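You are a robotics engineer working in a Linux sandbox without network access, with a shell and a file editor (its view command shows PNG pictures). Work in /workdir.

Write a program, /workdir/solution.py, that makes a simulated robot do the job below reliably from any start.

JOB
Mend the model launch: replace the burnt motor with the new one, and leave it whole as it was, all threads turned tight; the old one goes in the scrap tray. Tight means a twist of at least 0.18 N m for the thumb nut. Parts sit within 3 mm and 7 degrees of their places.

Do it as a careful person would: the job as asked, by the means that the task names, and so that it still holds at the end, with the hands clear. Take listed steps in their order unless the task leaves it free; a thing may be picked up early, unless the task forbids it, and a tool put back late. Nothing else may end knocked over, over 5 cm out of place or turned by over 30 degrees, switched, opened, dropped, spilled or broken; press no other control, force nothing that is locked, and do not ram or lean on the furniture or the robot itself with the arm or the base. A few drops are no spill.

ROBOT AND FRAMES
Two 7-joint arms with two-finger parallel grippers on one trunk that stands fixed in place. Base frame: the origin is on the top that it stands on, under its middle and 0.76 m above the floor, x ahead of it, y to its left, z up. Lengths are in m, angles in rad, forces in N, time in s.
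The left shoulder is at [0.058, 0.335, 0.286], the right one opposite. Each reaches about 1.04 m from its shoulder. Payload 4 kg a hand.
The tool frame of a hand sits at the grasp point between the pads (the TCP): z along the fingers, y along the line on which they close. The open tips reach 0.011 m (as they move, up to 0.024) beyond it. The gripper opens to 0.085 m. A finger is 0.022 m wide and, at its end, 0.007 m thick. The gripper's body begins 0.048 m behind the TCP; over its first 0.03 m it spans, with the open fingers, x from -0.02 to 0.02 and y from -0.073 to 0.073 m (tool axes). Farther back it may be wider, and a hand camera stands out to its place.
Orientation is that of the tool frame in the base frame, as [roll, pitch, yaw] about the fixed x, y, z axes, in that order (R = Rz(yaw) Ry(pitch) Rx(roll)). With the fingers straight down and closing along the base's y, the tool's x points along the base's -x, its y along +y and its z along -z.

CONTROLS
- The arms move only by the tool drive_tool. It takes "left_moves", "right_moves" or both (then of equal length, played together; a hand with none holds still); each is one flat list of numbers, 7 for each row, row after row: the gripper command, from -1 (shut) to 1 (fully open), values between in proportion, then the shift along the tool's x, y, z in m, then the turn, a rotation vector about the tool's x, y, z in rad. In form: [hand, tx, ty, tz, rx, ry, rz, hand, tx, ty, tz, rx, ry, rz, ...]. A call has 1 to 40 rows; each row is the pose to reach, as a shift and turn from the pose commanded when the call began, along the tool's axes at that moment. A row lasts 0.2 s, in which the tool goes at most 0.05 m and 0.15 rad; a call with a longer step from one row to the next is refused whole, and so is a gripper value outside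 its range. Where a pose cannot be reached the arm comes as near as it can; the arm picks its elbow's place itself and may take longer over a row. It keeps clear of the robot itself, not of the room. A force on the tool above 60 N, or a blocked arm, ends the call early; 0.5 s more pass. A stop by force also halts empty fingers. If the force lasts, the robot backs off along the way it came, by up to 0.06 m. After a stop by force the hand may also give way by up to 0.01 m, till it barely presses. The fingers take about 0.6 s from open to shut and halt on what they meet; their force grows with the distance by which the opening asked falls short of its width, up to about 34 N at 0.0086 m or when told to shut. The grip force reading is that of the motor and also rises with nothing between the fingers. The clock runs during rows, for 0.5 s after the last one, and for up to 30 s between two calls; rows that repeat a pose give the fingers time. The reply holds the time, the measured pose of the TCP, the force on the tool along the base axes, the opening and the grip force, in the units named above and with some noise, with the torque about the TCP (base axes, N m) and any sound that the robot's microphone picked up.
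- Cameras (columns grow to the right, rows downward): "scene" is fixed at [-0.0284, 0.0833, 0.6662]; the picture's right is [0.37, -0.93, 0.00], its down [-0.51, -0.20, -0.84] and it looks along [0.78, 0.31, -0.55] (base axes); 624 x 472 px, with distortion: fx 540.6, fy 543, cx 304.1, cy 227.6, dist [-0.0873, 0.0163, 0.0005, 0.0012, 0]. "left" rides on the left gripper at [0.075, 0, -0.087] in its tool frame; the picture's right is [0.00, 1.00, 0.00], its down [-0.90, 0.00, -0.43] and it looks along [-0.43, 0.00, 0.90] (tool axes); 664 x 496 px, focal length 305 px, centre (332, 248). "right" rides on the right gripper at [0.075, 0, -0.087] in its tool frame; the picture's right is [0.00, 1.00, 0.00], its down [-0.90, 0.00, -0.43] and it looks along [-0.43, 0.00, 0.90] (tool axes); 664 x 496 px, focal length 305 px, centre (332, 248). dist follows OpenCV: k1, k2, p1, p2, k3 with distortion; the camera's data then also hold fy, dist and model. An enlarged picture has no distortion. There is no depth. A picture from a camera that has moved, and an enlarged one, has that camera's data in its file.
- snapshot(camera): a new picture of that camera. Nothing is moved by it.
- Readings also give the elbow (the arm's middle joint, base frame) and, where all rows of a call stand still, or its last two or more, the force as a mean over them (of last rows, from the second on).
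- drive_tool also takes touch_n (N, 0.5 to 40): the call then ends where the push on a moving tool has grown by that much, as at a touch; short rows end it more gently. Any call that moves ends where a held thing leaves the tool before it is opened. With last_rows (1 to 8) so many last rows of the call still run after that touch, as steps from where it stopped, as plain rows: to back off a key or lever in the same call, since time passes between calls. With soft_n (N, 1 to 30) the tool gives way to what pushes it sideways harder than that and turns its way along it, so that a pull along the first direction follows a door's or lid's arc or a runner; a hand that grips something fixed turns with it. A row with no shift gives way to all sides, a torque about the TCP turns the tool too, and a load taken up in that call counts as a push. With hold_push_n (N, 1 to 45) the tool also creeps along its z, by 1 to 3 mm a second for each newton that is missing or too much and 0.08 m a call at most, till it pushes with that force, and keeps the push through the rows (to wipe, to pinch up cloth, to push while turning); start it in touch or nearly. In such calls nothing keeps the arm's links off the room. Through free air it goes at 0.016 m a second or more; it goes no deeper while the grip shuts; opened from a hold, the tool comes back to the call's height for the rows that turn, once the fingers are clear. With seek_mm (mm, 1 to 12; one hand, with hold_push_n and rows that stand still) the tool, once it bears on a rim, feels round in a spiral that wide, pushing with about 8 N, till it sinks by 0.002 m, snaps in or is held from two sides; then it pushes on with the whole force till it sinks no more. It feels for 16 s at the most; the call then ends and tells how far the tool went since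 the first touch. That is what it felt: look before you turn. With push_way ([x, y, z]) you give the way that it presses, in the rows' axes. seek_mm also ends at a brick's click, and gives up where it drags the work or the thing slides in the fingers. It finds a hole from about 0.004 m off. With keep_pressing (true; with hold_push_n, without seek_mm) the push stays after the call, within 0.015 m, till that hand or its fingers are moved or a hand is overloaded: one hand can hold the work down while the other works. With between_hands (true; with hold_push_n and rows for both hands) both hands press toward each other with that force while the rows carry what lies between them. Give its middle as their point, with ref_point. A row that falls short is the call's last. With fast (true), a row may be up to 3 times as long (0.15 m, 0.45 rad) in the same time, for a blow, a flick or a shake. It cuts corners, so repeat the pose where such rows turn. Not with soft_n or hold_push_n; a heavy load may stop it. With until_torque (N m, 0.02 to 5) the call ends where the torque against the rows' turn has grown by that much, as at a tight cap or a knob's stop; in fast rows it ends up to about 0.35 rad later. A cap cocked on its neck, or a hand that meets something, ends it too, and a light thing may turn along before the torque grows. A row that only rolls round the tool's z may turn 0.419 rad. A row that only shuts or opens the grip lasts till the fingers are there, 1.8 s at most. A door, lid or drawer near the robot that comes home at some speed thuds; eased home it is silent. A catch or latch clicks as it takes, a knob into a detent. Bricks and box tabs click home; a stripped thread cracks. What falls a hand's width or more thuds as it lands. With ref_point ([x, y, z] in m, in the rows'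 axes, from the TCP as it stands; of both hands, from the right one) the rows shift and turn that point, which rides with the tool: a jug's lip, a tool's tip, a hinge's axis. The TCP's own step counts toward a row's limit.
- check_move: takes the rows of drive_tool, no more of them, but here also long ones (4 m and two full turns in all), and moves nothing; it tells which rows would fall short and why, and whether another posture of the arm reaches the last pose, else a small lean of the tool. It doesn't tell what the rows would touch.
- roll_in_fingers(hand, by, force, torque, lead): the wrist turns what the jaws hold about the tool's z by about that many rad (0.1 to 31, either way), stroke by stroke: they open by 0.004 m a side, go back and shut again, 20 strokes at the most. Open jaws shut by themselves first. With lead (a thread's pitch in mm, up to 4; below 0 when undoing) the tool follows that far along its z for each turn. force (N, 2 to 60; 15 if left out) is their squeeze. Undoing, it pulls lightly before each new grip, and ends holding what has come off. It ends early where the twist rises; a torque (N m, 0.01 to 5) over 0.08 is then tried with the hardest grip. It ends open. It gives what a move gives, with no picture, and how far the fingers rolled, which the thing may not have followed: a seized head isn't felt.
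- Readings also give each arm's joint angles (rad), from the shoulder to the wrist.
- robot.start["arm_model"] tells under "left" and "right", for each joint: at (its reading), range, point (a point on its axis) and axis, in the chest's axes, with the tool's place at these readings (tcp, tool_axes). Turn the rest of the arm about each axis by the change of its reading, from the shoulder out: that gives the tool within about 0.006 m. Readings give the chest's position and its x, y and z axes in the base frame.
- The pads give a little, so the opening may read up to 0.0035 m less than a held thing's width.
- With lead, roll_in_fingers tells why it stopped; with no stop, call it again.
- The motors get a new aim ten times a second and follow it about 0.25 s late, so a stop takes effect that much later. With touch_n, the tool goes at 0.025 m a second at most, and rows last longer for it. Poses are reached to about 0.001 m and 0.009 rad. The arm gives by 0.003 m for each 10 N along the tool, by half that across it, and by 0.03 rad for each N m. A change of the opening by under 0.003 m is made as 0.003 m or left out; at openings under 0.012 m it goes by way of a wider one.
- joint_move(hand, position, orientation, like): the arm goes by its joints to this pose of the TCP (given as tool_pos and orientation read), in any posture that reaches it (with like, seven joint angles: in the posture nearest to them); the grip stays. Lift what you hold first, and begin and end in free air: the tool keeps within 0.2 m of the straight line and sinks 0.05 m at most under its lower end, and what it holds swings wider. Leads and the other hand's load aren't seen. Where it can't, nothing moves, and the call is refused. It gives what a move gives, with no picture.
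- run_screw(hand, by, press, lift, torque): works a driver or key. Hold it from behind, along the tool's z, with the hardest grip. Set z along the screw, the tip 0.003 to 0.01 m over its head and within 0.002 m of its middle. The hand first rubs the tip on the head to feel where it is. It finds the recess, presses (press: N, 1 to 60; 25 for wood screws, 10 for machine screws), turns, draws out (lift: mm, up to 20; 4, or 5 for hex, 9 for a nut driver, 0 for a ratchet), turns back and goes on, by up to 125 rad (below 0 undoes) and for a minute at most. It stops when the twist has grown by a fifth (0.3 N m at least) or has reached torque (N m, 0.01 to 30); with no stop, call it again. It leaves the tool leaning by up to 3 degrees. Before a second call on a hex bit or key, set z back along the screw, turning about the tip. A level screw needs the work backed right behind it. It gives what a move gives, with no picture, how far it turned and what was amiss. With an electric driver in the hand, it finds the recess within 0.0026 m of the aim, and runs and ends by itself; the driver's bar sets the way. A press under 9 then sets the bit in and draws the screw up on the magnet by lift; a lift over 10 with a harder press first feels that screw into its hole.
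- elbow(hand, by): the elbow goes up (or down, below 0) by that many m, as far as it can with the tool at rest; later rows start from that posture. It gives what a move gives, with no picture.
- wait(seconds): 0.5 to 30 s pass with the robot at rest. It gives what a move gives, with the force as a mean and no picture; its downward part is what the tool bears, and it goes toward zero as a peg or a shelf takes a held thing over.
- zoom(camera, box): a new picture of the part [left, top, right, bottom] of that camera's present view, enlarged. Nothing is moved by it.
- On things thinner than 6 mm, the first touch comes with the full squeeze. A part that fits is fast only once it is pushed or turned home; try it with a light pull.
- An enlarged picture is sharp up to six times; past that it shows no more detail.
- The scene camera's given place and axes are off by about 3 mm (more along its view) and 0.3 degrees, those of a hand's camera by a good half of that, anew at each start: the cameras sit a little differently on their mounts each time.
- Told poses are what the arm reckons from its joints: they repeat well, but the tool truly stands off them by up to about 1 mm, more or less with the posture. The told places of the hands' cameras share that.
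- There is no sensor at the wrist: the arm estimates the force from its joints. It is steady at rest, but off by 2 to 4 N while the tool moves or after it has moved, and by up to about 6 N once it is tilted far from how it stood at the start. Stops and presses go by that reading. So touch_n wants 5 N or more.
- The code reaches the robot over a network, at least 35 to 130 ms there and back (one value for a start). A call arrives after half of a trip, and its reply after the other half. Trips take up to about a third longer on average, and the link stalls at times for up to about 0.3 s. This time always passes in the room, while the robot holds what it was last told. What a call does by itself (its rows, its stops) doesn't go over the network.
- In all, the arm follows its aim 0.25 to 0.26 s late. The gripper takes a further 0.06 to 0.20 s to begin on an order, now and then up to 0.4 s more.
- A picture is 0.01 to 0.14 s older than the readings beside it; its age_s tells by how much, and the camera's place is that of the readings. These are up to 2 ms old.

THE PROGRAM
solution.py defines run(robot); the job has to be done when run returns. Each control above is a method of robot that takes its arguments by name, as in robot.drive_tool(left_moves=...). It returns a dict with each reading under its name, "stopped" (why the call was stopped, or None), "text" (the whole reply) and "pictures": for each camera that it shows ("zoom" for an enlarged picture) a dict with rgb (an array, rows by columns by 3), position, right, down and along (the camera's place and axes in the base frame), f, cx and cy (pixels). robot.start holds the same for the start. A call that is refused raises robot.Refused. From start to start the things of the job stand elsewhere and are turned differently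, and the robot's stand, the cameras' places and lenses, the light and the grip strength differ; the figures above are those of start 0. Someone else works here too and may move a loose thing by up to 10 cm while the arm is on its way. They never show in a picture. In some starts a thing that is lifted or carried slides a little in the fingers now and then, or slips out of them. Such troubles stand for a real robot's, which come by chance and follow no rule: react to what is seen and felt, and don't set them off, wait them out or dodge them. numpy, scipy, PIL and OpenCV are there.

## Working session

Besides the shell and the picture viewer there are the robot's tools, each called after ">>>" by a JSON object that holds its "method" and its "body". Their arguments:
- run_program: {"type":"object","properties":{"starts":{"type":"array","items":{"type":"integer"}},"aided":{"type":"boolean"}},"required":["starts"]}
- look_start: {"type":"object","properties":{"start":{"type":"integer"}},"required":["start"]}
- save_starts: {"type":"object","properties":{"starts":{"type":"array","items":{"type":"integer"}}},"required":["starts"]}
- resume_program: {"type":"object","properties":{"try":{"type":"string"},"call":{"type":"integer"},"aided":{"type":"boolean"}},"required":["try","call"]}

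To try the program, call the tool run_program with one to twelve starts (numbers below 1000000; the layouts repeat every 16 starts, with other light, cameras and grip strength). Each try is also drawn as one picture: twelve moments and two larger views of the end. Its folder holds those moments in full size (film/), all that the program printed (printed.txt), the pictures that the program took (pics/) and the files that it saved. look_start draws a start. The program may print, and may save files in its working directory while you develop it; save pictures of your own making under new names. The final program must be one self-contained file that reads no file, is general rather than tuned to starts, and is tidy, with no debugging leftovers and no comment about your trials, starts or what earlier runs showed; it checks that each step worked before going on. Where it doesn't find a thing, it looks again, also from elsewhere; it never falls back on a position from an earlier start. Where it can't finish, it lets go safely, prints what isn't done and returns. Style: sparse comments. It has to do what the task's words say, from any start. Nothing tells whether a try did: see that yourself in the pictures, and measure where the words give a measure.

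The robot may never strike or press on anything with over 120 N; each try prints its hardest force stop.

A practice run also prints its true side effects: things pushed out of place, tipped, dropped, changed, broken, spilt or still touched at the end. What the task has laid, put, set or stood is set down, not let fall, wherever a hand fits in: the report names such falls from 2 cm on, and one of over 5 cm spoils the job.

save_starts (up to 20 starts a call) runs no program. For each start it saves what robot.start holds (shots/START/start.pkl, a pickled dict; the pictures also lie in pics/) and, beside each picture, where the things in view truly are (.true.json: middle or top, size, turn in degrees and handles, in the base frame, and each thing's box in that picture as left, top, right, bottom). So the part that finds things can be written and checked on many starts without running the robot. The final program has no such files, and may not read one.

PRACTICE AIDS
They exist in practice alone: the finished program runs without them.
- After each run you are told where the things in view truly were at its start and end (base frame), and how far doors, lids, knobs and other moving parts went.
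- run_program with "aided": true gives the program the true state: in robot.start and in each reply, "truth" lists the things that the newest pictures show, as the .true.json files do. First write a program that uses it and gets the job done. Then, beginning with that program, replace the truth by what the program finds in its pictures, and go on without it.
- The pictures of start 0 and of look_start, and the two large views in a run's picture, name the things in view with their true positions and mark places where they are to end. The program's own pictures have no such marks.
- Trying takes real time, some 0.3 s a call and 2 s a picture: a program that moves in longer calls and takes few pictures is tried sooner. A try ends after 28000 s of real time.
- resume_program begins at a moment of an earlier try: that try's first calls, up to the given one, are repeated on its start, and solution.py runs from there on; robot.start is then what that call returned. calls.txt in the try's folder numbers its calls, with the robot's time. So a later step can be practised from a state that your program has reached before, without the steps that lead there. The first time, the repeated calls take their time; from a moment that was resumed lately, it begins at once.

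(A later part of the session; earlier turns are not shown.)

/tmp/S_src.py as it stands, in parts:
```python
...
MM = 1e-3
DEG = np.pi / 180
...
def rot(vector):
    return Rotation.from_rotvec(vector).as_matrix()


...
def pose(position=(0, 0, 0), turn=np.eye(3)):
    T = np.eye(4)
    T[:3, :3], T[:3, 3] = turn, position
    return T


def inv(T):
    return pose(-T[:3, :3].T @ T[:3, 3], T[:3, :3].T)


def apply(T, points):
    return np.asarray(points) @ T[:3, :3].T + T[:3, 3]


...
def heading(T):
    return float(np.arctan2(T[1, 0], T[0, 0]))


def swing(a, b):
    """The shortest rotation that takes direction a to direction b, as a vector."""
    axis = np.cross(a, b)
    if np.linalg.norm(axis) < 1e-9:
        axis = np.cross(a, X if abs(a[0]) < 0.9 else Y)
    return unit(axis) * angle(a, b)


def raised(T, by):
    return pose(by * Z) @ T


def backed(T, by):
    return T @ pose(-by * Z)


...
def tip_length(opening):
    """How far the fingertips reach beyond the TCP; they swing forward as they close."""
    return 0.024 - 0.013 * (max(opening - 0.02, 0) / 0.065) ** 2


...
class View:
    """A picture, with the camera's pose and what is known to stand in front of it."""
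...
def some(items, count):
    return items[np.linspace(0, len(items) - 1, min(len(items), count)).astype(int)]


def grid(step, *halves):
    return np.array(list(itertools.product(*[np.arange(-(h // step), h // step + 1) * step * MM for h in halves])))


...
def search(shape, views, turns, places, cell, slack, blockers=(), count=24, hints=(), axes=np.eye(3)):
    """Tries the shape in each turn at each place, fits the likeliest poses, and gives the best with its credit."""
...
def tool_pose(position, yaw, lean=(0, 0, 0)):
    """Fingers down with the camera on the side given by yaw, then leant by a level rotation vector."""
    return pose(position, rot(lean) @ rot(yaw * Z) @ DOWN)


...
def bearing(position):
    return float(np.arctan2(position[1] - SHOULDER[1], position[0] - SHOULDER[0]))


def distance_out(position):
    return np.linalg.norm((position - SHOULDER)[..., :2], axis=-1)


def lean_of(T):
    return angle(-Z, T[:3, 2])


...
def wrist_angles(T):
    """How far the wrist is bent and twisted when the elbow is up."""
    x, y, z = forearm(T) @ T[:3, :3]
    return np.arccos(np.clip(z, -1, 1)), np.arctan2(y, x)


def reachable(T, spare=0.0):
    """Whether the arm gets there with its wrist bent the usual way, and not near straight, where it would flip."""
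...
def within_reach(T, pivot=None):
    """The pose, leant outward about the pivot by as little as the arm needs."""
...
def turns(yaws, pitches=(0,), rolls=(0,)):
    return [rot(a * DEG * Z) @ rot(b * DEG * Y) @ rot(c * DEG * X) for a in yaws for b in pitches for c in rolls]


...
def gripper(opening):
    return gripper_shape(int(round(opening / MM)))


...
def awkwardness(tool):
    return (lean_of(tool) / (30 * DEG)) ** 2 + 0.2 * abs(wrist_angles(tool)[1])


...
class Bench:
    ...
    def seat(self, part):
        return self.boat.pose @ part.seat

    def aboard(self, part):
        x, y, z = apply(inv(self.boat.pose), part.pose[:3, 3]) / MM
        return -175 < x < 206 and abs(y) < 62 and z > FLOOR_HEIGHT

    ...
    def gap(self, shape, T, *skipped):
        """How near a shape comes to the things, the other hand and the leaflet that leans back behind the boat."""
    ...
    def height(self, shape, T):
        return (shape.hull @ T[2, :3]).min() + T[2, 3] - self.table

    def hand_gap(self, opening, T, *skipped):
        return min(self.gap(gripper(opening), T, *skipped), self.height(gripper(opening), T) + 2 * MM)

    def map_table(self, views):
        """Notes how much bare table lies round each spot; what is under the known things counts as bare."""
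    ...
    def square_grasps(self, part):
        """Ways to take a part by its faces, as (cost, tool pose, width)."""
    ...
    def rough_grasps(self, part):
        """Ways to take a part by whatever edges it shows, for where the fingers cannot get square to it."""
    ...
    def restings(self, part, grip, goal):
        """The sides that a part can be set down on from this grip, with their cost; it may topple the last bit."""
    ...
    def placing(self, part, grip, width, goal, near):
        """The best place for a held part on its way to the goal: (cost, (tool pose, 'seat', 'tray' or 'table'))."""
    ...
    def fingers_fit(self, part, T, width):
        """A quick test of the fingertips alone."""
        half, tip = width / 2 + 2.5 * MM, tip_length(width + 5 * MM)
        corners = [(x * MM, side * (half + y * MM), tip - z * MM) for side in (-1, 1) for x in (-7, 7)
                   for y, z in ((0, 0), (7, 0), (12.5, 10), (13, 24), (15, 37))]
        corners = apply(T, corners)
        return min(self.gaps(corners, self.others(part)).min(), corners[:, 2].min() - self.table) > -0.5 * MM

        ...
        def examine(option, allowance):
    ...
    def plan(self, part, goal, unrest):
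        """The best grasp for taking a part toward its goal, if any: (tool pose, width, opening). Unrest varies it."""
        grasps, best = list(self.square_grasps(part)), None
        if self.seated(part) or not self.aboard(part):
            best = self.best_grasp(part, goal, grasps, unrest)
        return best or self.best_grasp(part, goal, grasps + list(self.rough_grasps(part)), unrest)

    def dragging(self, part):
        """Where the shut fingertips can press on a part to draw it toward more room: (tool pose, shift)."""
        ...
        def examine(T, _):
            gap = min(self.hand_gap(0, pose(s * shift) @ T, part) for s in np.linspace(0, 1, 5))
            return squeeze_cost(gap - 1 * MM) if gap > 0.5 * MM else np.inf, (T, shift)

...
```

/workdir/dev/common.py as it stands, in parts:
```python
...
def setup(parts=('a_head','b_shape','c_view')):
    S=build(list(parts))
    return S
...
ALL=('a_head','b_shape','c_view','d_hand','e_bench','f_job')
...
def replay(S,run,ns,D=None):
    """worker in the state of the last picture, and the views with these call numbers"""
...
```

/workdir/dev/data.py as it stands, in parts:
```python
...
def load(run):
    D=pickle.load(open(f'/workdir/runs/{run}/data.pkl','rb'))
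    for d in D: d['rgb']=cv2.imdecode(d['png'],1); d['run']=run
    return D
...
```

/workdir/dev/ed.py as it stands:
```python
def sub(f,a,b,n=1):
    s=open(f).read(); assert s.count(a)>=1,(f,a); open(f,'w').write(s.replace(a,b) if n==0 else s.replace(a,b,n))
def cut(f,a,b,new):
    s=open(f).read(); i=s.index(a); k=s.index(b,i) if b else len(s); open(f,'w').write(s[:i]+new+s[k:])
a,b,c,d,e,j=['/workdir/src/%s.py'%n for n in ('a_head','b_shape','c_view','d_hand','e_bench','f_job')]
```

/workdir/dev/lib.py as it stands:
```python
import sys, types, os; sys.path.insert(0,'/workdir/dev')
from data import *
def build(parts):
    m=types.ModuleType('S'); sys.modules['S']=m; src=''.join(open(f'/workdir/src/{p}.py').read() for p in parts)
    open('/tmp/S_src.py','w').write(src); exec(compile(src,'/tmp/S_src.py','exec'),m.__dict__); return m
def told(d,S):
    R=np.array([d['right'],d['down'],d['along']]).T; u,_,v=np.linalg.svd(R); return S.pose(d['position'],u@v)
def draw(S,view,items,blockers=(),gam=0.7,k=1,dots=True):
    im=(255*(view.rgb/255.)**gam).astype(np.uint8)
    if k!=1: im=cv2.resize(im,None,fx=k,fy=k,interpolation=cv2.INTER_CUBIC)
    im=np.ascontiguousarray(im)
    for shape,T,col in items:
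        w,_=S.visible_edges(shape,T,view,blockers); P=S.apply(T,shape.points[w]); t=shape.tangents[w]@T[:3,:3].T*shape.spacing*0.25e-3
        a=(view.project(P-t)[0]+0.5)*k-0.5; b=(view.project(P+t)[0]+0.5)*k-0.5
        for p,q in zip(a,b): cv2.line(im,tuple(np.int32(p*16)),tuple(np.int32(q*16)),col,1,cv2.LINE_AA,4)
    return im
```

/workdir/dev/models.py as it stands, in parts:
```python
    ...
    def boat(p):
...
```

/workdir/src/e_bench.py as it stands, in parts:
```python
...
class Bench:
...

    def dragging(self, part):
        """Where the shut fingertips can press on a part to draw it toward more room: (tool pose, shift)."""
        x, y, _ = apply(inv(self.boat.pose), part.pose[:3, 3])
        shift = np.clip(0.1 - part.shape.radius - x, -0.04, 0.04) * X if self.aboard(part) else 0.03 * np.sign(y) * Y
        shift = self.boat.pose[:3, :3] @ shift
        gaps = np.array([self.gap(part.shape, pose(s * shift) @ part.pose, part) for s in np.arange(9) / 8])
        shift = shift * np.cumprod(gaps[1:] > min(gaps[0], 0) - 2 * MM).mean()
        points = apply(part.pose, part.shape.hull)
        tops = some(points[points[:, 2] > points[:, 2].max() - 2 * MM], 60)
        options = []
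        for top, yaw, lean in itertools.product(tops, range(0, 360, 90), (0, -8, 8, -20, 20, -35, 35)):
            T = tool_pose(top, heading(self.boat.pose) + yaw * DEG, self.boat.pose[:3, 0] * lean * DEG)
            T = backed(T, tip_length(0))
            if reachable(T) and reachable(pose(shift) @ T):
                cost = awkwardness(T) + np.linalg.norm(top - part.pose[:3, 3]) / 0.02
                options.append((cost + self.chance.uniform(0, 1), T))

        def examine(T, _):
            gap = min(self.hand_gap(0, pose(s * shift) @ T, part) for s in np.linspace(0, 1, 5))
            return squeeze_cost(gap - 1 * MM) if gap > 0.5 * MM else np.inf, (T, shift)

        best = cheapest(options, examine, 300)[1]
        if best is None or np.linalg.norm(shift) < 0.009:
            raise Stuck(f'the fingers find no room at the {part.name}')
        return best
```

View /workdir/runs/028_start203/film.png

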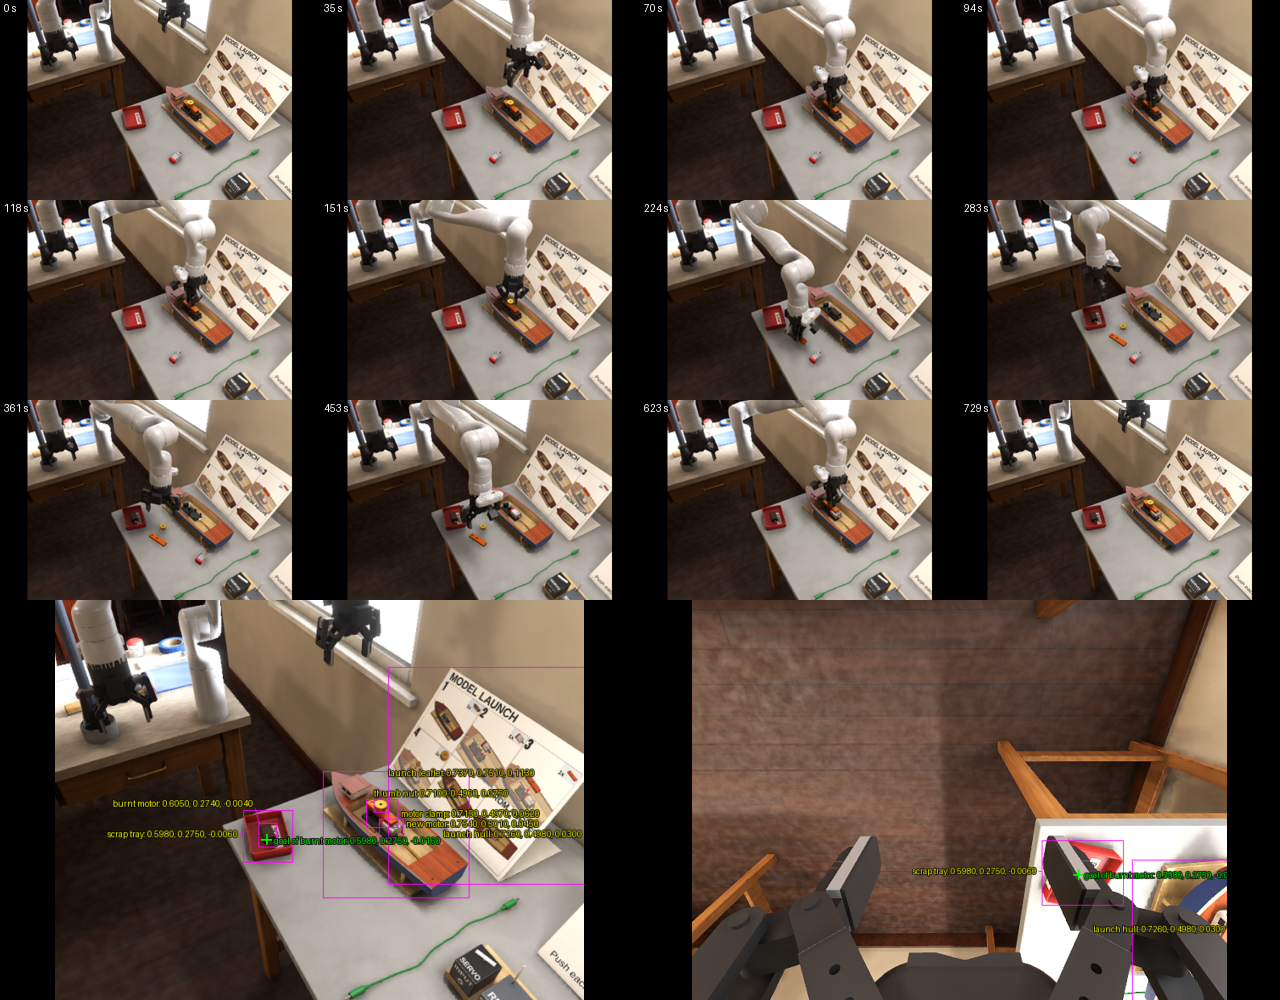

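```bash
cd /workdir && ls runs/028_start203/pics | tr '\n' ' ' | cut -c1-2500; echo; sed -n 100,200p runs/028_start203/calls.txt | awk '{printf "%s %s %s | ", $1,$2,substr($4,1,4)}'
```

```text
000_left.json 000_left.png 000_right.json 000_right.png 000_scene.json 000_scene.png 002_left.json 002_left.png 006_left.json 006_left.png 009_zoom.json 009_zoom.png 011_zoom.json 011_zoom.png 014_zoom.json 014_zoom.png 016_zoom.json 016_zoom.png 019_zoom.json 019_zoom.png 022_zoom.json 022_zoom.png 109_zoom.json 109_zoom.png 117_zoom.json 117_zoom.png 120_zoom.json 120_zoom.png 122_zoom.json 122_zoom.png 124_zoom.json 124_zoom.png 127_zoom.json 127_zoom.png 133_zoom.json 133_zoom.png 141_zoom.json 141_zoom.png 143_zoom.json 143_zoom.png 146_zoom.json 146_zoom.png 148_zoom.json 148_zoom.png 151_zoom.json 151_zoom.png 156_zoom.json 156_zoom.png 160_zoom.json 160_zoom.png 167_zoom.json 167_zoom.png 170_zoom.json 170_zoom.png 173_zoom.json 173_zoom.png 175_zoom.json 175_zoom.png 178_zoom.json 178_zoom.png 183_zoom.json 183_zoom.png 185_zoom.json 185_zoom.png 188_zoom.json 188_zoom.png 190_zoom.json 190_zoom.png 192_zoom.json 192_zoom.png 196_zoom.json 196_zoom.png 199_zoom.json 199_zoom.png 205_zoom.json 205_zoom.png 207_zoom.json 207_zoom.png 209_zoom.json 209_zoom.png 212_zoom.json 212_zoom.png 214_zoom.json 214_zoom.png 216_zoom.json 216_zoom.png 218_zoom.json 218_zoom.png 220_zoom.json 220_zoom.png 223_zoom.json 223_zoom.png 229_zoom.json 229_zoom.png 237_zoom.json 237_zoom.png 239_zoom.json 239_zoom.png 241_zoom.json 241_zoom.png 249_zoom.json 249_zoom.png 252_zoom.json 252_zoom.png 253_zoom.json 253_zoom.png 263_zoom.json 263_zoom.png 265_zoom.json 265_zoom.png 267_zoom.json 267_zoom.png 270_zoom.json 270_zoom.png 272_zoom.json 272_zoom.png 281_zoom.json 281_zoom.png 283_zoom.json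 283_zoom.png 284_zoom.json 284_zoom.png 295_zoom.json 295_zoom.png 297_zoom.json 297_zoom.png 299_zoom.json 299_zoom.png 301_zoom.json 301_zoom.png 303_zoom.json 303_zoom.png 313_zoom.json 313_zoom.png 316_zoom.json 316_zoom.png 317_zoom.json 317_zoom.png 327_zoom.json 327_zoom.png 329_zoom.json 329_zoom.png 332_zoom.json 332_zoom.png 388_zoom.json 388_zoom.png 390_zoom.json 390_zoom.png 392_zoom.json 392_zoom.png 394_zoom.json 394_zoom.png 396_zoom.json 396_zoom.png 398_zoom.json 398_zoom.png 400_zoom.json 400_zoom.png 402_zoom.json 402_zoom.png 

100 210.0 zoom | 101 211.6 driv | 102 212.4 driv | 103 214.8 driv | 104 215.8 driv | 105 217.8 driv | 106 218.0 zoom | 107 223.8 driv | 108 225.8 driv | 109 226.9 driv | 110 228.6 driv | 111 230.1 driv | 112 231.8 driv | 113 231.9 zoom | 114 234.9 driv | 115 235.1 zoom | 116 238.9 driv | 117 239.0 zoom | 118 242.2 driv | 119 242.3 zoom | 120 254.5 driv | 121 254.6 zoom | 122 255.9 driv | 123 258.3 driv | 124 259.4 driv | 125 261.2 driv | 126 261.3 zoom | 127 268.0 driv | 128 268.8 driv | 129 268.9 zoom | 130 270.2 driv | 131 274.7 driv | 132 275.7 driv | 133 277.3 driv | 134 278.8 driv | 135 280.2 driv | 136 280.3 zoom | 137 283.4 driv | 138 283.5 zoom | 139 285.2 elbo | 140 290.6 driv | 141 290.7 zoom | 142 293.8 driv | 143 293.9 zoom | 144 300.2 driv | 145 300.3 zoom | 146 301.4 driv | 147 303.0 driv | 148 305.0 driv | 149 306.2 driv | 150 306.4 zoom | 151 309.4 driv | 152 309.5 zoom | 153 321.2 driv | 154 321.3 zoom | 155 324.3 driv | 156 324.4 zoom | 157 327.7 driv | 158 327.8 zoom | 159 333.3 driv | 160 334.9 driv | 161 337.1 driv | 162 337.2 zoom | 163 341.2 driv | 164 341.4 zoom | 165 346.4 driv | 166 348.0 driv | 167 348.8 driv | 168 350.4 driv | 169 352.0 driv | 170 352.1 zoom | 171 355.2 driv | 172 355.4 zoom | 173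 357.5 driv | 174 357.6 zoom | 175 360.8 driv | 176 360.9 zoom | 177 363.9 driv | 178 364.0 zoom | 179 367.1 driv | 180 367.2 zoom | 181 372.8 driv | 182 372.9 zoom | 183 376.2 driv | 184 376.3 zoom | 185 383.5 driv | 186 383.6 zoom | 187 384.8 driv | 188 385.7 driv | 189 388.1 driv | 190 389.1 driv | 191 390.5 driv | 192 390.6 zoom | 193 396.3 driv | 194 398.5 driv | 195 399.9 driv | 196 401.5 driv | 197 404.1 driv | 198 405.3 driv | 199 405.4 zoom | 200 408.4 driv | 
```

```bash
cd /workdir && python3 - <<'EOF'
import cv2,json,numpy as np
ns=[175,178,183,185,188,190,192,196,199,205,207,209,212,214,216,218,220,223,229,237]
ims=[]
for n in ns:
    im=cv2.imread(f'runs/028_start203/pics/{n:03d}_zoom.png'); j=json.load(open(f'runs/028_start203/pics/{n:03d}_zoom.json'))
    im=cv2.resize(im,(320,240)); cv2.putText(im,f"{n} {np.round(j['position'],2)}",(3,16),0,.45,(0,255,0),1); ims.append(im)
cv2.imwrite('/tmp/s1.png',np.vstack([np.hstack(ims[i:i+5]) for i in range(0,20,5)]))
print(j)
EOF
```

```text
{'position': [0.8603, 0.25, 0.2289], 'right': [-0.105, -0.9945, -0.0013], 'down': [-0.95, 0.0999, 0.2956], 'along': [-0.2938, 0.0323, -0.9554], 'f': 883.4, 'cx': 330.6, 'cy': 249.4, 'age_s': 0.029}
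```

View /tmp/s1.png

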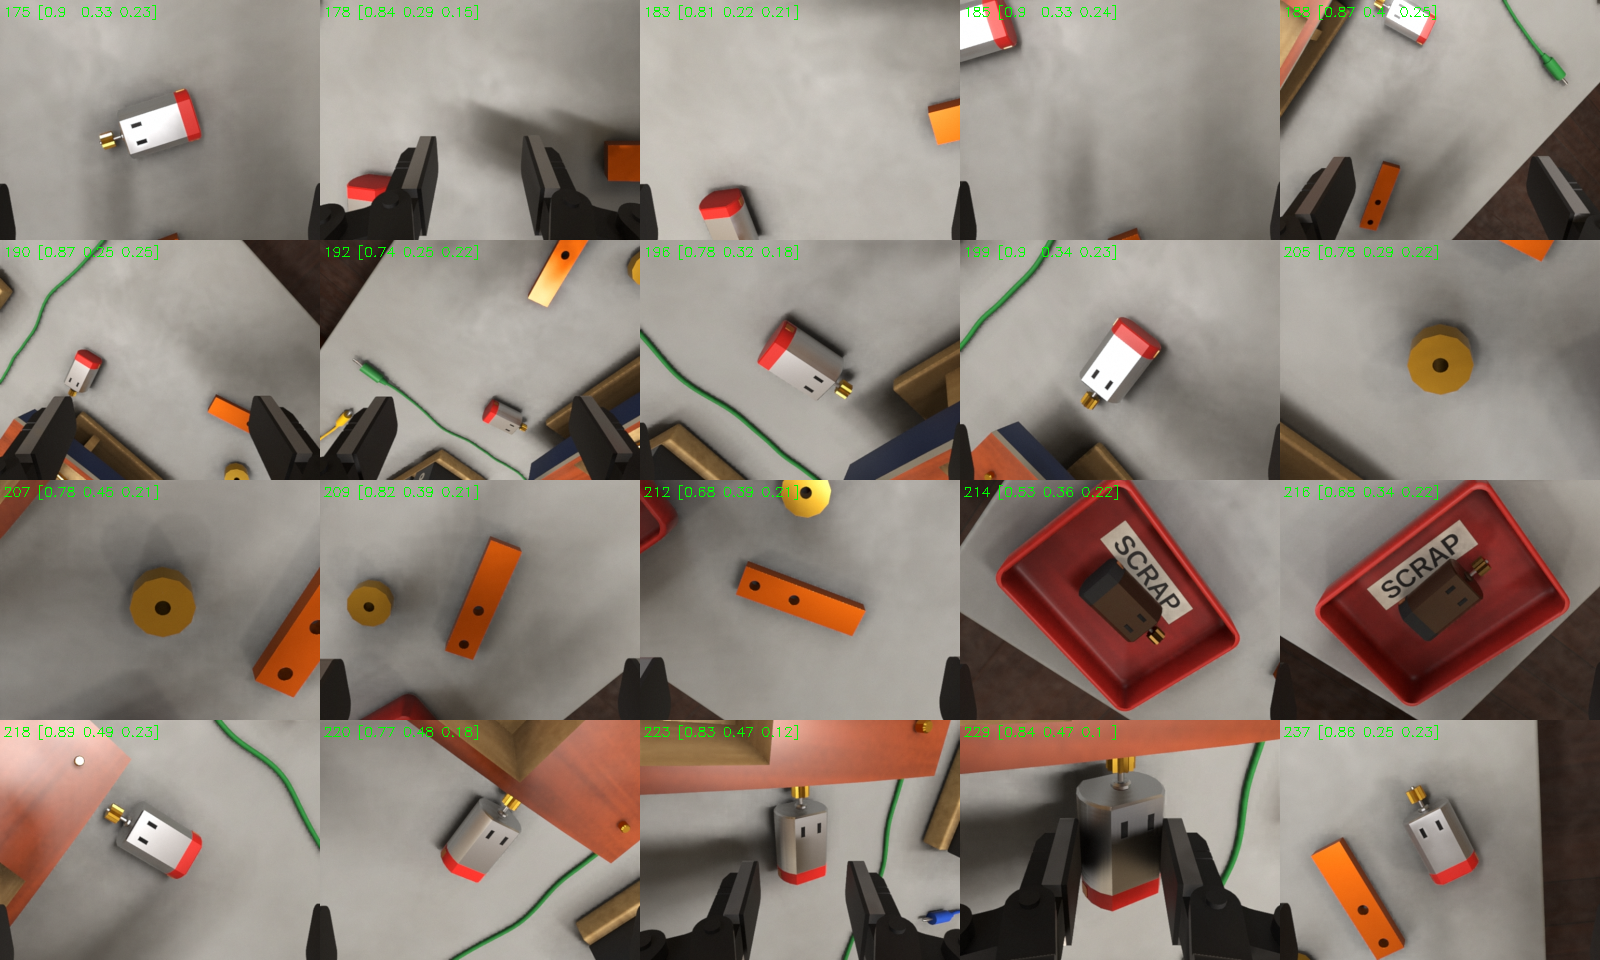

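```bash
cd /workdir && cat dev/t_plan.py dev/common.py; python3 - <<'EOF'
import json,glob
for s in range(16):
    T={}
    for f in glob.glob(f'/workdir/shots/{s}/pics/*.true.json'):
        d=json.load(open(f))
        for t in (d if isinstance(d,list) else d.get('things',d)): T.setdefault(t['name'],t)
    print(s,{k:(v.get('centre') or v.get('top') or v.get('middle'))[:2] for k,v in T.items() if k in('launch hull','new motor','scrap tray')})
EOF
```

```text
from common import *
import glob
S=setup(('a_head','b_shape','c_view','d_hand','e_bench')); DEG=S.DEG
RES={}
for f in glob.glob('/tmp/res*.pkl'): RES.update(pickle.load(open(f,'rb')))
def bench(s):
    D=load(f'014_start{s}'); m=MOUNTS[s]; d=D[0]; b=S.Bench(S.tool_pose([.375,.05,.26],np.pi))
    N={'launch hull':b.boat,'scrap tray':b.tray,'thumb nut':b.nut,'motor clamp':b.clamp,'burnt motor':b.old,'new motor':b.new}
    for n,t in d['truth'].items():
        if n in N: N[n].pose=truth_pose(S,t)
    for p in b.parts[:3]: p.pose=b.seat(p)
    v=S.View(d,d['tool']@m); pts=S.apply(b.boat.pose,S.grid(5,120,130,0)); pts=pts[v.shows(pts,b.others())]; c=v.read(v.rgb,pts)+1.; white=np.median(c/c[:,1:2],0)
    b.map_table([S.View(d,d['tool']@m,[(S.gripper(.085),d['tool'])],white)])
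    return b,N,D
def do(b,part,goal,out):
    for k in range(5):
        t0=time.time()
        try: T,w,op=b.plan(part,goal,0)
        except S.Trouble as e: out.append('NOGRASP'); return False
        G=S.inv(T)@part.pose; gap=min(b.hand_gap(op,S.backed(T,x)) for x in (0,.008,.02,.04)); near=part.pose[:3,3]; part.pose=None
        c,(U,kind)=b.placing(part,G,w,goal,near); P=U@G
        out.append(f"[w{w*1e3:.0f} l{S.lean_of(T)/DEG:.0f} g{gap*1e3:.1f} d{(S.tip_length(w)-G[2,3])*1e3:.0f}>{kind} l{S.lean_of(U)/DEG:.0f}"+(f" {P[0,3]:.2f},{P[1,3]:.2f}" if kind=='table' else f" g{b.hand_gap(S.opening_for(w),U)*1e3:.1f}")+f" {time.time()-t0:.0f}s]")
        up=max((u for _,u in part.rests),key=lambda u:u@P[2,:3]); P=S.pose(P[:3,3],S.rot(S.swing(P[:3,:3]@up,S.Z))@P[:3,:3])
        if kind!='seat': P=S.raised(P,-b.height(part.shape,P)+0.004*(kind=='tray'))
        part.pose=P
        if kind==goal: return True
    return False
if __name__=='__main__':
  for s in [int(a) for a in sys.argv[2:]]:
    b,N,D=bench(s)
    if sys.argv[1]=='job':
        out=[]
        for part,goal in ((b.nut,'table'),(b.clamp,'table'),(b.old,'tray'),(b.new,'seat'),(b.clamp,'seat'),(b.nut,'seat')):
            out.append(part.name.split()[0 if 'or' in part.name[-2:] else 1]); do(b,part,goal,out)
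        print(s,*out,flush=True)
    else:
        home={n:t.pose for n,t in N.items()}
        for i,n in enumerate(list(N)[2:]):
            if (s,n) not in RES or s in (103,105) or (s,n) in ((102,'burnt motor'),(109,'thumb nut'),(109,'new motor')): continue
            for k,t in N.items(): t.pose=home[k]
            for p in b.parts[:i]: p.pose=None
            N[n].pose=RES[s,n]; out=[]; ab=b.aboard(N[n])
            if n in('thumb nut','motor clamp'):
                if ab: do(b,N[n],'table',out)
                b.nut.pose=b.nut.pose if n=='thumb nut' else None
            ok=do(b,N[n],'tray' if n=='burnt motor' else 'seat',out)
            print(s,n,'hull' if ab else 'table',*out,'' if ok else 'FAIL',flush=True)
from lib import *
import time
np.set_printoptions(suppress=True,precision=2,linewidth=200)
MOUNTS=pickle.load(open('/workdir/dev/mounts.pkl','rb'))
def setup(parts=('a_head','b_shape','c_view')):
    S=build(list(parts))
    return S
def shapes(S):
    return {'launch hull':S.boat_shape(),'scrap tray':S.tray_shape(),'thumb nut':S.nut_shape(),'motor clamp':S.clamp_shape(),
            'burnt motor':S.motor_shape(S.CHARRED,None),'new motor':S.motor_shape(S.STEEL,S.RED)}
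OFF={'launch hull':[-.0157,0,-.05],'scrap tray':[0,0,-.014],'thumb nut':[0,0,.0025],'motor clamp':[0,0,0],'burnt motor':[-.0075,0,0],'new motor':[-.0075,0,0]}
def truth_pose(S,t):
    R=S.rot(t['yaw']*S.DEG*S.Z)@S.rot(t.get('tilt',0)*S.DEG*S.X)
    c=t['centre'] if 'centre' in t else [t['top'][0],t['top'][1],-0.006]
    return S.pose(c,R)@S.pose(OFF[t['name']])
ALL=('a_head','b_shape','c_view','d_hand','e_bench','f_job')
class FakeRobot:
    Refused=type('Refused',(Exception,),{})
    def __init__(s): s.start=pickle.load(open('/workdir/shots/0/start.pkl','rb'))
def replay(S,run,ns,D=None):
    """worker in the state of the last picture, and the views with these call numbers"""
    D=D or load(run); ds=[d for d in D if d['n'] in ns]; w=S.Worker(FakeRobot()); d=ds[-1]; b=w.bench
    N={t.name:t for t in (b.boat,b.tray,*b.parts)}
    for n,T in d['poses'].items(): N[n].pose=T
    if b.boat.pose is not None: b.table=b.boat.pose[2,3]
    w.mount,w.white=d['mount'],d['white']; vs=[]
    for d in ds:
        w.hand.width=d['width']; w.hand.pose=w.hand.aim=d['tool']; w.held=N.get(d['held']); w.grip=d['grip']; vs.append(w.view(d,d['tool']))
    return w,N,vs,ds
0 {'launch hull': [0.736, 0.475], 'new motor': [0.61, 0.273], 'scrap tray': [0.853, 0.287]}
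1 {'launch hull': [0.724, 0.462], 'new motor': [0.608, 0.294], 'scrap tray': [0.834, 0.275]}
2 {'launch hull': [0.751, 0.453], 'new motor': [0.628, 0.283], 'scrap tray': [0.891, 0.29]}
3 {'launch hull': [0.701, 0.457], 'new motor': [0.689, 0.306], 'scrap tray': [0.837, 0.274]}
4 {'launch hull': [0.74, 0.482], 'new motor': [0.615, 0.357], 'scrap tray': [0.761, 0.315]}
5 {'launch hull': [0.731, 0.474], 'new motor': [0.619, 0.332], 'scrap tray': [0.747, 0.331]}
6 {'launch hull': [0.698, 0.459], 'new motor': [0.612, 0.268], 'scrap tray': [0.754, 0.281]}
7 {'launch hull': [0.736, 0.496], 'new motor': [0.624, 0.276], 'scrap tray': [0.799, 0.318]}
8 {'launch hull': [0.74, 0.469], 'new motor': [0.664, 0.3], 'scrap tray': [0.821, 0.285]}
9 {'launch hull': [0.735, 0.463], 'new motor': [0.68, 0.294], 'scrap tray': [0.858, 0.263]}
10 {'launch hull': [0.726, 0.519], 'new motor': [0.646, 0.313], 'scrap tray': [0.83, 0.326]}
11 {'launch hull': [0.727, 0.497], 'new motor': [0.861, 0.338], 'scrap tray': [0.598, 0.275]}
12 {'launch hull': [0.71, 0.462], 'new motor': [0.608, 0.34], 'scrap tray': [0.895, 0.293]}
13 {'launch hull': [0.744, 0.46], 'new motor': [0.597, 0.304], 'scrap tray': [0.743, 0.293]}
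14 {'launch hull': [0.73, 0.502], 'new motor': [0.569, 0.276], 'scrap tray': [0.897, 0.333]}
15 {'launch hull': [0.728, 0.471], 'new motor': [0.728, 0.288], 'scrap tray': [0.594, 0.287]}
```

```bash
cd /workdir/dev && cat > t_moved.py <<'EOF'
# t_moved.py count layout... : plans after someone has moved a loose thing by up to 10 cm
from common import *
S=setup(ALL); DEG=S.DEG
def bench(l):
    run=f'026_start{144+l}' if l<12 else f'027_start{144+l}'
    D=load(run); n=[d['n'] for d in D if d['tag']=='locate'][0]
    w,N,vs,ds=replay(S,run,[d['n'] for d in D][:2]+[n],D); b=w.bench; b.map_table(vs[:2]); b.nut.pose=b.seat(b.nut); return b,N
def do(b,part,goal,out,unrest=0):
    for k in range(5):
        t0=time.time(); r=b.plan(part,goal,unrest)
        if not r: out.append(f'NOGRASP {time.time()-t0:.0f}s'); return False
        T,w,op=r; G=S.inv(T)@part.pose; gap=min(b.hand_gap(op,S.backed(T,x)) for x in (0,.008,.02,.04)); near=part.pose[:3,3]; part.pose=None
        c,(U,kind)=b.placing(part,G,w,goal,near); P=U@G
        out.append(f"[w{w*1e3:.0f} l{S.lean_of(T)/DEG:.0f} g{gap*1e3:.1f} d{(S.tip_length(w)-G[2,3])*1e3:.0f}>{kind} l{S.lean_of(U)/DEG:.0f}"+(f" {P[0,3]:.2f},{P[1,3]:.2f}" if kind=='table' else "")+f" {time.time()-t0:.0f}s]")
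        up=max((u for _,u in part.rests),key=lambda u:u@P[2,:3]); P=S.pose(P[:3,3],S.rot(S.swing(P[:3,:3]@up,S.Z))@P[:3,:3])
        if kind!='seat': P=S.raised(P,-b.height(part.shape,P)+0.004*(kind=='tray'))
        part.pose=P
        if kind==goal: return True
    return False
def moved(b,t,rng):
    while 1:
        T=S.pose(t.pose[:3,3]+S.rot(rng.uniform(0,7)*S.Z)@S.X*rng.uniform(.06,.1),S.rot(rng.uniform(-30,30)*DEG*S.Z)@t.pose[:3,:3])
        if b.gap(t.shape,S.raised(T,.002),t)>.003 and T[1,3]>.2 and T[0,3]>.52: return T
if __name__=='__main__':
  for l in map(int,sys.argv[2:]):
    b,N=bench(l); rng=np.random.default_rng(l); o=[]
    do(b,b.nut,'table',o); do(b,b.clamp,'table',o)
    for t,part,goal in (b.tray,b.old,'tray'),(b.new,b.new,'seat'),(b.clamp,b.clamp,'seat'),(b.nut,b.nut,'seat'):
        home={n:x.pose for n,x in N.items()}
        for i in range(int(sys.argv[1])):
            t.pose=P=moved(b,t,rng); o=[]; u=rng.choice([0,2,2,6]); ok=do(b,part,goal,o,u)
            print(l,t.name,'u',u,f'{P[0,3]:.3f},{P[1,3]:.3f} {S.heading(P)/DEG:.0f}',*o,'' if ok else 'FAIL',flush=True)
            for n,x in N.items(): x.pose=home[n]
        do(b,part,goal,o)
EOF
export OMP_NUM_THREADS=1 OPENBLAS_NUM_THREADS=1; (timeout 550 python3 t_moved.py 14 11 > /tmp/m1.txt 2>&1 &  sleep 3; timeout 550 python3 t_moved.py 4 0 2 4 6 8 10 12 14 15 > /tmp/m2.txt 2>&1; wait); cat /tmp/m1.txt | cut -c1-170; wc -l /tmp/m2.txt; grep -c FAIL /tmp/m2.txt; grep "FAIL\|Error" /tmp/m2.txt | cut -c1-170
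```

```text
11 scrap tray u 2 0.571,0.203 167 [w30 l0 g1.2 d7>tray l0 1s] 
11 scrap tray u 2 0.575,0.335 -177 [w30 l0 g1.2 d7>tray l0 0s] 
11 scrap tray u 2 0.522,0.209 148 [w30 l10 g1.1 d7>tray l10 1s] 
11 scrap tray u 2 0.526,0.255 171 [w30 l0 g1.2 d7>tray l0 1s] 
11 scrap tray u 6 0.591,0.365 -172 [w30 l0 g1.2 d7>tray l0 1s] 
11 scrap tray u 0 0.527,0.264 141 [w30 l0 g1.2 d7>tray l0 1s] 
11 scrap tray u 6 0.598,0.205 -170 [w30 l17 g1.5 d5>tray l17 1s] 
11 scrap tray u 0 0.554,0.315 145 [w30 l0 g1.2 d7>tray l0 1s] 
11 scrap tray u 2 0.557,0.213 155 [w30 l0 g1.2 d7>tray l0 1s] 
11 scrap tray u 0 0.533,0.265 -180 [w30 l0 g1.2 d7>tray l0 1s] 
11 scrap tray u 2 0.613,0.335 137 [w30 l10 g1.3 d3>tray l10 0s] 
11 scrap tray u 2 0.601,0.346 151 [w30 l0 g1.2 d7>tray l0 1s] 
11 scrap tray u 6 0.525,0.280 -179 [w30 l0 g1.2 d7>tray l0 1s] 
11 scrap tray u 0 0.681,0.241 169 [w30 l0 g1.2 d7>tray l0 1s] 
11 new motor u 2 0.858,0.242 125 [w30 l25 g4.2 d5>table l25 0.77,0.26 1s] [w30 l0 g4.5 d3>seat l0 1s] 
11 new motor u 6 0.908,0.403 87 [w50 l28 g2.1 d0>table l28 0.77,0.26 3s] [w30 l0 g4.4 d7>seat l0 0s] 
11 new motor u 2 0.900,0.279 100 [w56 l25 g4.7 d5>table l25 0.76,0.26 0s] [w30 l5 g4.4 d7>seat l5 1s] 
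11 new motor u 0 0.915,0.372 93 [w56 l25 g3.7 d5>table l25 0.76,0.26 0s] [w30 l0 g4.4 d7>seat l0 1s] 
11 new motor u 2 0.815,0.367 130 [w30 l17 g4.5 d4>table l17 0.73,0.26 2s] [w30 l0 g4.4 d7>seat l0 1s] 
11 new motor u 2 0.900,0.401 83 [w51 l28 g1.8 d4>table l28 0.76,0.26 4s] [w30 l0 g4.4 d7>seat l0 1s] 
11 new motor u 2 0.836,0.266 80 [w30 l13 g3.5 d3>seat l13 0s] 
11 new motor u 0 0.802,0.271 98 [w30 l13 g3.5 d3>seat l13 0s] 
11 new motor u 0 0.850,0.257 86 [w56 l17 g4.7 d6>table l17 0.76,0.26 0s] [w30 l0 g4.4 d7>seat l0 1s] 
11 new motor u 2 0.933,0.376 136 [w30 l37 g3.0 d6>table l36 0.76,0.26 1s] [w30 l5 g4.4 d7>seat l5 1s] 
11 new motor u 2 0.953,0.335 82 [w56 l35 g4.7 d5>table l35 0.77,0.26 1s] [w30 l0 g4.4 d7>seat l0 1s] 
11 new motor u 6 0.870,0.264 106 [w56 l25 g4.7 d4>table l25 0.76,0.26 0s] [w30 l0 g4.4 d7>seat l0 1s] 
11 new motor u 2 0.952,0.360 121 [w56 l45 g4.7 d5>table l36 0.77,0.26 0s] [w30 l10 g4.5 d7>seat l10 1s] 
11 new motor u 6 0.906,0.271 126 [w56 l35 g4.7 d5>table l35 0.76,0.26 1s] [w30 l16 g3.5 d5>seat l16 1s] 
11 motor clamp u 2 0.713,0.263 29 [w20 l0 g3.7 d3>seat l0 0s] 
11 motor clamp u 2 0.776,0.260 39 [w20 l5 g3.7 d3>seat l5 0s] 
11 motor clamp u 2 0.803,0.370 24 [w20 l5 g3.7 d3>seat l5 0s] 
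11 motor clamp u 0 0.789,0.406 39 [w49 l0 g2.2 d3>table l0 0.79,0.37 5s] [w20 l0 g1.8 d3>seat l0 0s] 
11 motor clamp u 0 0.722,0.232 37 [w20 l0 g3.7 d3>seat l0 0s] 
11 motor clamp u 2 0.731,0.253 36 [w20 l5 g3.7 d3>seat l5 0s] 
11 motor clamp u 0 0.756,0.236 25 [w20 l0 g3.7 d3>seat l0 0s] 
11 motor clamp u 6 0.663,0.325 -5 [w20 l10 g2.4 d6>seat l10 0s] 
11 motor clamp u 2 0.809,0.276 44 [w20 l10 g3.7 d2>seat l10 0s] 
11 motor clamp u 0 0.820,0.313 -3 [w20 l5 g3.7 d2>seat l5 0s] 
11 motor clamp u 2 0.717,0.252 17 [w20 l0 g3.7 d3>seat l0 0s] 
11 motor clamp u 6 0.794,0.394 16 [w47 l8 g1.4 d-0>table l8 0.76,0.33 2s] [w20 l0 g3.7 d3>seat l0 0s] 
11 motor clamp u 0 0.808,0.330 19 [w20 l5 g3.7 d2>seat l5 0s] 
11 motor clamp u 6 0.841,0.355 24 [w20 l10 g3.7 d-2>seat l10 0s] 
11 thumb nut u 6 0.742,0.422 34 [w26 l17 g1.4 d7>seat l17 1s] 
11 thumb nut u 2 0.779,0.345 48 [w26 l5 g4.4 d5>seat l5 1s] 
11 thumb nut u 6 0.605,0.391 80 [w26 l0 g4.4 d3>seat l0 2s] 
11 thumb nut u 0 0.745,0.395 35 [w26 l0 g4.4 d7>seat l0 2s] 
11 thumb nut u 6 0.610,0.403 58 [w26 l5 g3.9 d7>seat l5 2s] 
11 thumb nut u 0 0.765,0.389 74 [w26 l0 g4.4 d7>seat l0 1s] 
11 thumb nut u 2 0.765,0.374 75 [w26 l0 g4.4 d7>seat l0 1s] 
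11 thumb nut u 6 0.605,0.391 43 [w26 l0 g4.4 d5>seat l0 2s] 
11 thumb nut u 2 0.684,0.273 76 [w26 l5 g4.4 d7>seat l5 1s] 
11 thumb nut u 2 0.765,0.404 62 [w26 l5 g4.4 d7>seat l5 1s] 
11 thumb nut u 0 0.633,0.399 39 [w26 l0 g4.4 d7>seat l0 2s] 
11 thumb nut u 2 0.592,0.365 31 [w26 l0 g4.4 d7>seat l0 2s] 
11 thumb nut u 2 0.627,0.347 78 [w26 l0 g2.7 d5>seat l0 2s] 
11 thumb nut u 2 0.645,0.413 57 [w26 l17 g4.1 d7>seat l17 2s] 
144 /tmp/m2.txt
0
```

```bash
cd /workdir/dev && cat > t_203.py <<'EOF'
from t_moved import *
import json,cv2
b,N=bench(11); o=[]
do(b,b.nut,'table',o); do(b,b.clamp,'table',o); do(b,b.old,'tray',o)
def view(n):
    j=json.load(open(f'/workdir/runs/028_start203/pics/{n}_zoom.json')); j['rgb']=cv2.imread(f'/workdir/runs/028_start203/pics/{n}_zoom.png')[...,::-1].copy()
    return S.View(j,S.pose(j['position'],np.array([j['right'],j['down'],j['along']]).T))
vs=[view(196),view(199)]
sure,T=S.search(b.new.shape,vs,S.turns(range(0,360,12)),np.array([.9,.41,-.0085])+S.grid(3,40,40,0),3,S.FLAT); print(sure,T[:3,3],S.heading(T)/DEG,'boat',S.apply(S.inv(b.boat.pose),T[:3,3])*1e3, b.boat.pose[:3,3])
pickle.dump({n:t.pose for n,t in N.items()}|{'new motor':T},open('/tmp/p203.pkl','wb'))
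for u in (0,0,2,2,10,10):
    b.new.pose=T; o=[]; do(b,b.new,'seat',o,u); print(u,*o)
EOF
export OMP_NUM_THREADS=1 OPENBLAS_NUM_THREADS=1; python3 t_203.py
```

```text
0.6784605909087389 [ 0.91  0.41 -0.01] 106.13314477657899 boat [ 192.09 -105.47    9.39] [ 0.71  0.49 -0.02]
0 NOGRASP 1s
0 NOGRASP 1s
2 NOGRASP 1s
2 NOGRASP 1s
10 NOGRASP 1s
10 NOGRASP 1s
```

```bash
cd /workdir/dev && cat > t_203b.py <<'EOF'
from t_moved import *
b,N=bench(11)
for n,T in pickle.load(open('/tmp/p203.pkl','rb')).items(): N[n].pose=T
part=b.new; print(part.pose[:3,3], S.distance_out(part.pose[:3,3]))
for name,G in ('square',list(b.square_grasps(part))),('rough',list(b.rough_grasps(part))):
    f=[g for g in G if b.fingers_fit(part,g[1],g[2])]
    r=[g for g in f if S.reachable(S.backed(g[1],.04),-.007)]
    o=[g for g in r if b.restings(part,S.inv(g[1])@part.pose,'seat')]
    h=[(g,min(b.hand_gap(g[2]+.005,S.backed(g[1],x)) for x in (0,.008,.02,.04))) for g in o[:400]]
    print(name,len(G),len(f),len(r),len(o),sum(x>-.0005 for _,x in h))
    for g,x in sorted(h,key=lambda p:-p[1])[:6]: print('  ',round(g[0],1),'lean',round(S.lean_of(g[1])/DEG),'w',round(g[2]*1e3),'gap',round(x*1e3,1),'wrist',np.degrees(S.wrist_angles(g[1])).round(),b.placing(part,S.inv(g[1])@part.pose,g[2],'seat',part.pose[:3,3])[0])
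EOF
export OMP_NUM_THREADS=1 OPENBLAS_NUM_THREADS=1; python3 t_203b.py
```

```text
[ 0.91  0.41 -0.01] 0.8588896550458244
square 6 6 6 6 0
   6.0 lean 35 w 56 gap -18.1 wrist [  28. -154.] 16.55612942839505
   5.5 lean 35 w 56 gap -18.1 wrist [28. 26.] 16.045684973779046
   4.4 lean 35 w 56 gap -18.1 wrist [  28. -154.] 16.474557655963785
   3.9 lean 35 w 56 gap -18.1 wrist [28. 26.] 16.24853714824299
   4.1 lean 35 w 56 gap -18.1 wrist [  27. -154.] 16.50845781439184
   3.7 lean 35 w 56 gap -18.1 wrist [27. 26.] 16.069800161642135
rough 156 66 66 66 0
   5.9 lean 28 w 59 gap -11.3 wrist [53. 37.] 16.01261089262576
   6.3 lean 28 w 59 gap -11.3 wrist [  53. -143.] 16.05694377284586
   6.0 lean 28 w 59 gap -11.4 wrist [53. 37.] 16.00236209516157
   6.4 lean 28 w 59 gap -11.4 wrist [  53. -143.] 16.04681603670083
   5.5 lean 28 w 59 gap -11.6 wrist [52. 37.] 16.01315574934753
   5.9 lean 28 w 59 gap -11.6 wrist [  52. -143.] 16.091410102267034
```

```bash
cd /workdir && export OMP_NUM_THREADS=1 OPENBLAS_NUM_THREADS=1 && python3 - <<'EOF'
import sys; sys.path.insert(0,'dev')
from ed import *
cut(e,"    def dragging(self, part):","        def examine(T, _):\n            gap = min(self.hand_gap(0, pose",'''    def dragging(self, part):
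        """Where the shut fingertips can press on a part to draw it nearer or toward more room: (tool pose, shift)."""
        middle, (aft, abeam) = part.pose[:3, 3], self.boat.pose[:3, :2].T
        x, y, _ = apply(inv(self.boat.pose), middle)
        if self.aboard(part):
            shift = np.clip(0.1 - part.shape.radius - x, -0.04, 0.04) * aft
        else:
            too_far = np.clip(distance_out(middle) - 0.78, 0, 0.05)
            shift = 0.03 * np.sign(y) * abeam - too_far * rot(bearing(middle) * Z) @ X
        gaps = np.array([self.gap(part.shape, pose(s * shift) @ part.pose, part) for s in np.arange(9) / 8])
        shift = shift * np.cumprod(gaps[1:] > min(gaps[0], 0) - 2 * MM).mean()
        points = apply(part.pose, part.shape.hull)
        tops = some(points[points[:, 2] > points[:, 2].max() - 2 * MM], 60)
        options = []
        for top, yaw, lean in itertools.product(tops, range(0, 360, 90), (0, -8, 8, -20, 20, -35, 35)):
            T = backed(tool_pose(top, heading(self.boat.pose) + yaw * DEG, lean * DEG * aft), tip_length(0))
            T = raised(within_reach(raised(T, 0.01), raised(pose(top), 0.01)[:3, 3]), -0.01)
            T = raised(T, top[2] - self.table - self.height(gripper(0), T))
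            if reachable(T, -2 * MM) and reachable(pose(shift) @ T, -2 * MM):
                options.append((awkwardness(T) + np.linalg.norm(top - middle) / 0.02 + self.chance.uniform(0, 1), T))

''')
sub(e,"            T = raised(within_reach(raised(T, 0.01), raised(pose(top), 0.01)[:3, 3]), -0.01)\n","            T = within_reach(T, top)\n")
EOF
cat >> dev/t_203b.py <<'EOF'
t0=time.time(); T,sh=b.dragging(part); print('drag',S.apply(T,[0,0,.024]).round(3),round(S.lean_of(T)/DEG),np.degrees(S.wrist_angles(T)).round(),sh*1e3,b.hand_gap(0,T,part)*1e3,time.time()-t0)
part.pose=S.pose(sh)@part.pose; o=[]; do(b,part,'seat',o,2); print(o)
EOF
cd dev; python3 t_203b.py | tail -2; cd ..; python3 - <<'EOF'
import cv2,json,glob,numpy as np
fs=sorted(glob.glob('runs/028_start211/pics/*_zoom.png'))
print([f[-12:-9] for f in fs])
ims=[]
for f in fs[12:47]:
    im=cv2.resize(cv2.imread(f),(228,170)); cv2.putText(im,f[-12:-9],(3,16),0,.5,(0,255,0),1); ims.append(im)
cv2.imwrite('/tmp/s1.png',np.vstack([np.hstack(ims[i:i+7]) for i in range(0,35,7)]))
EOF
```

```text
drag [0.91 0.4  0.01] 26 [55. 12.] [-46.4  -34.27   0.  ] 3.907728814134322 1.238480806350708
['[w56 l25 g1.5 d5>table l25 0.77,0.26 1s]', '[w30 l10 g4.5 d7>seat l10 1s]']
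['009', '011', '014', '016', '018', '021', '101', '109', '111', '115', '117', '120', '125', '133', '136', '138', '140', '143', '148', '150', '158', '161', '163', '165', '168', '173', '175', '176', '187', '189', '192', '194', '196', '205', '207', '209', '211', '213', '216', '225', '227', '228', '239', '241', '243', '245', '248', '255', '257', '258', '269', '271', '273', '323', '325', '327', '329', '331', '333', '335', '337']
```

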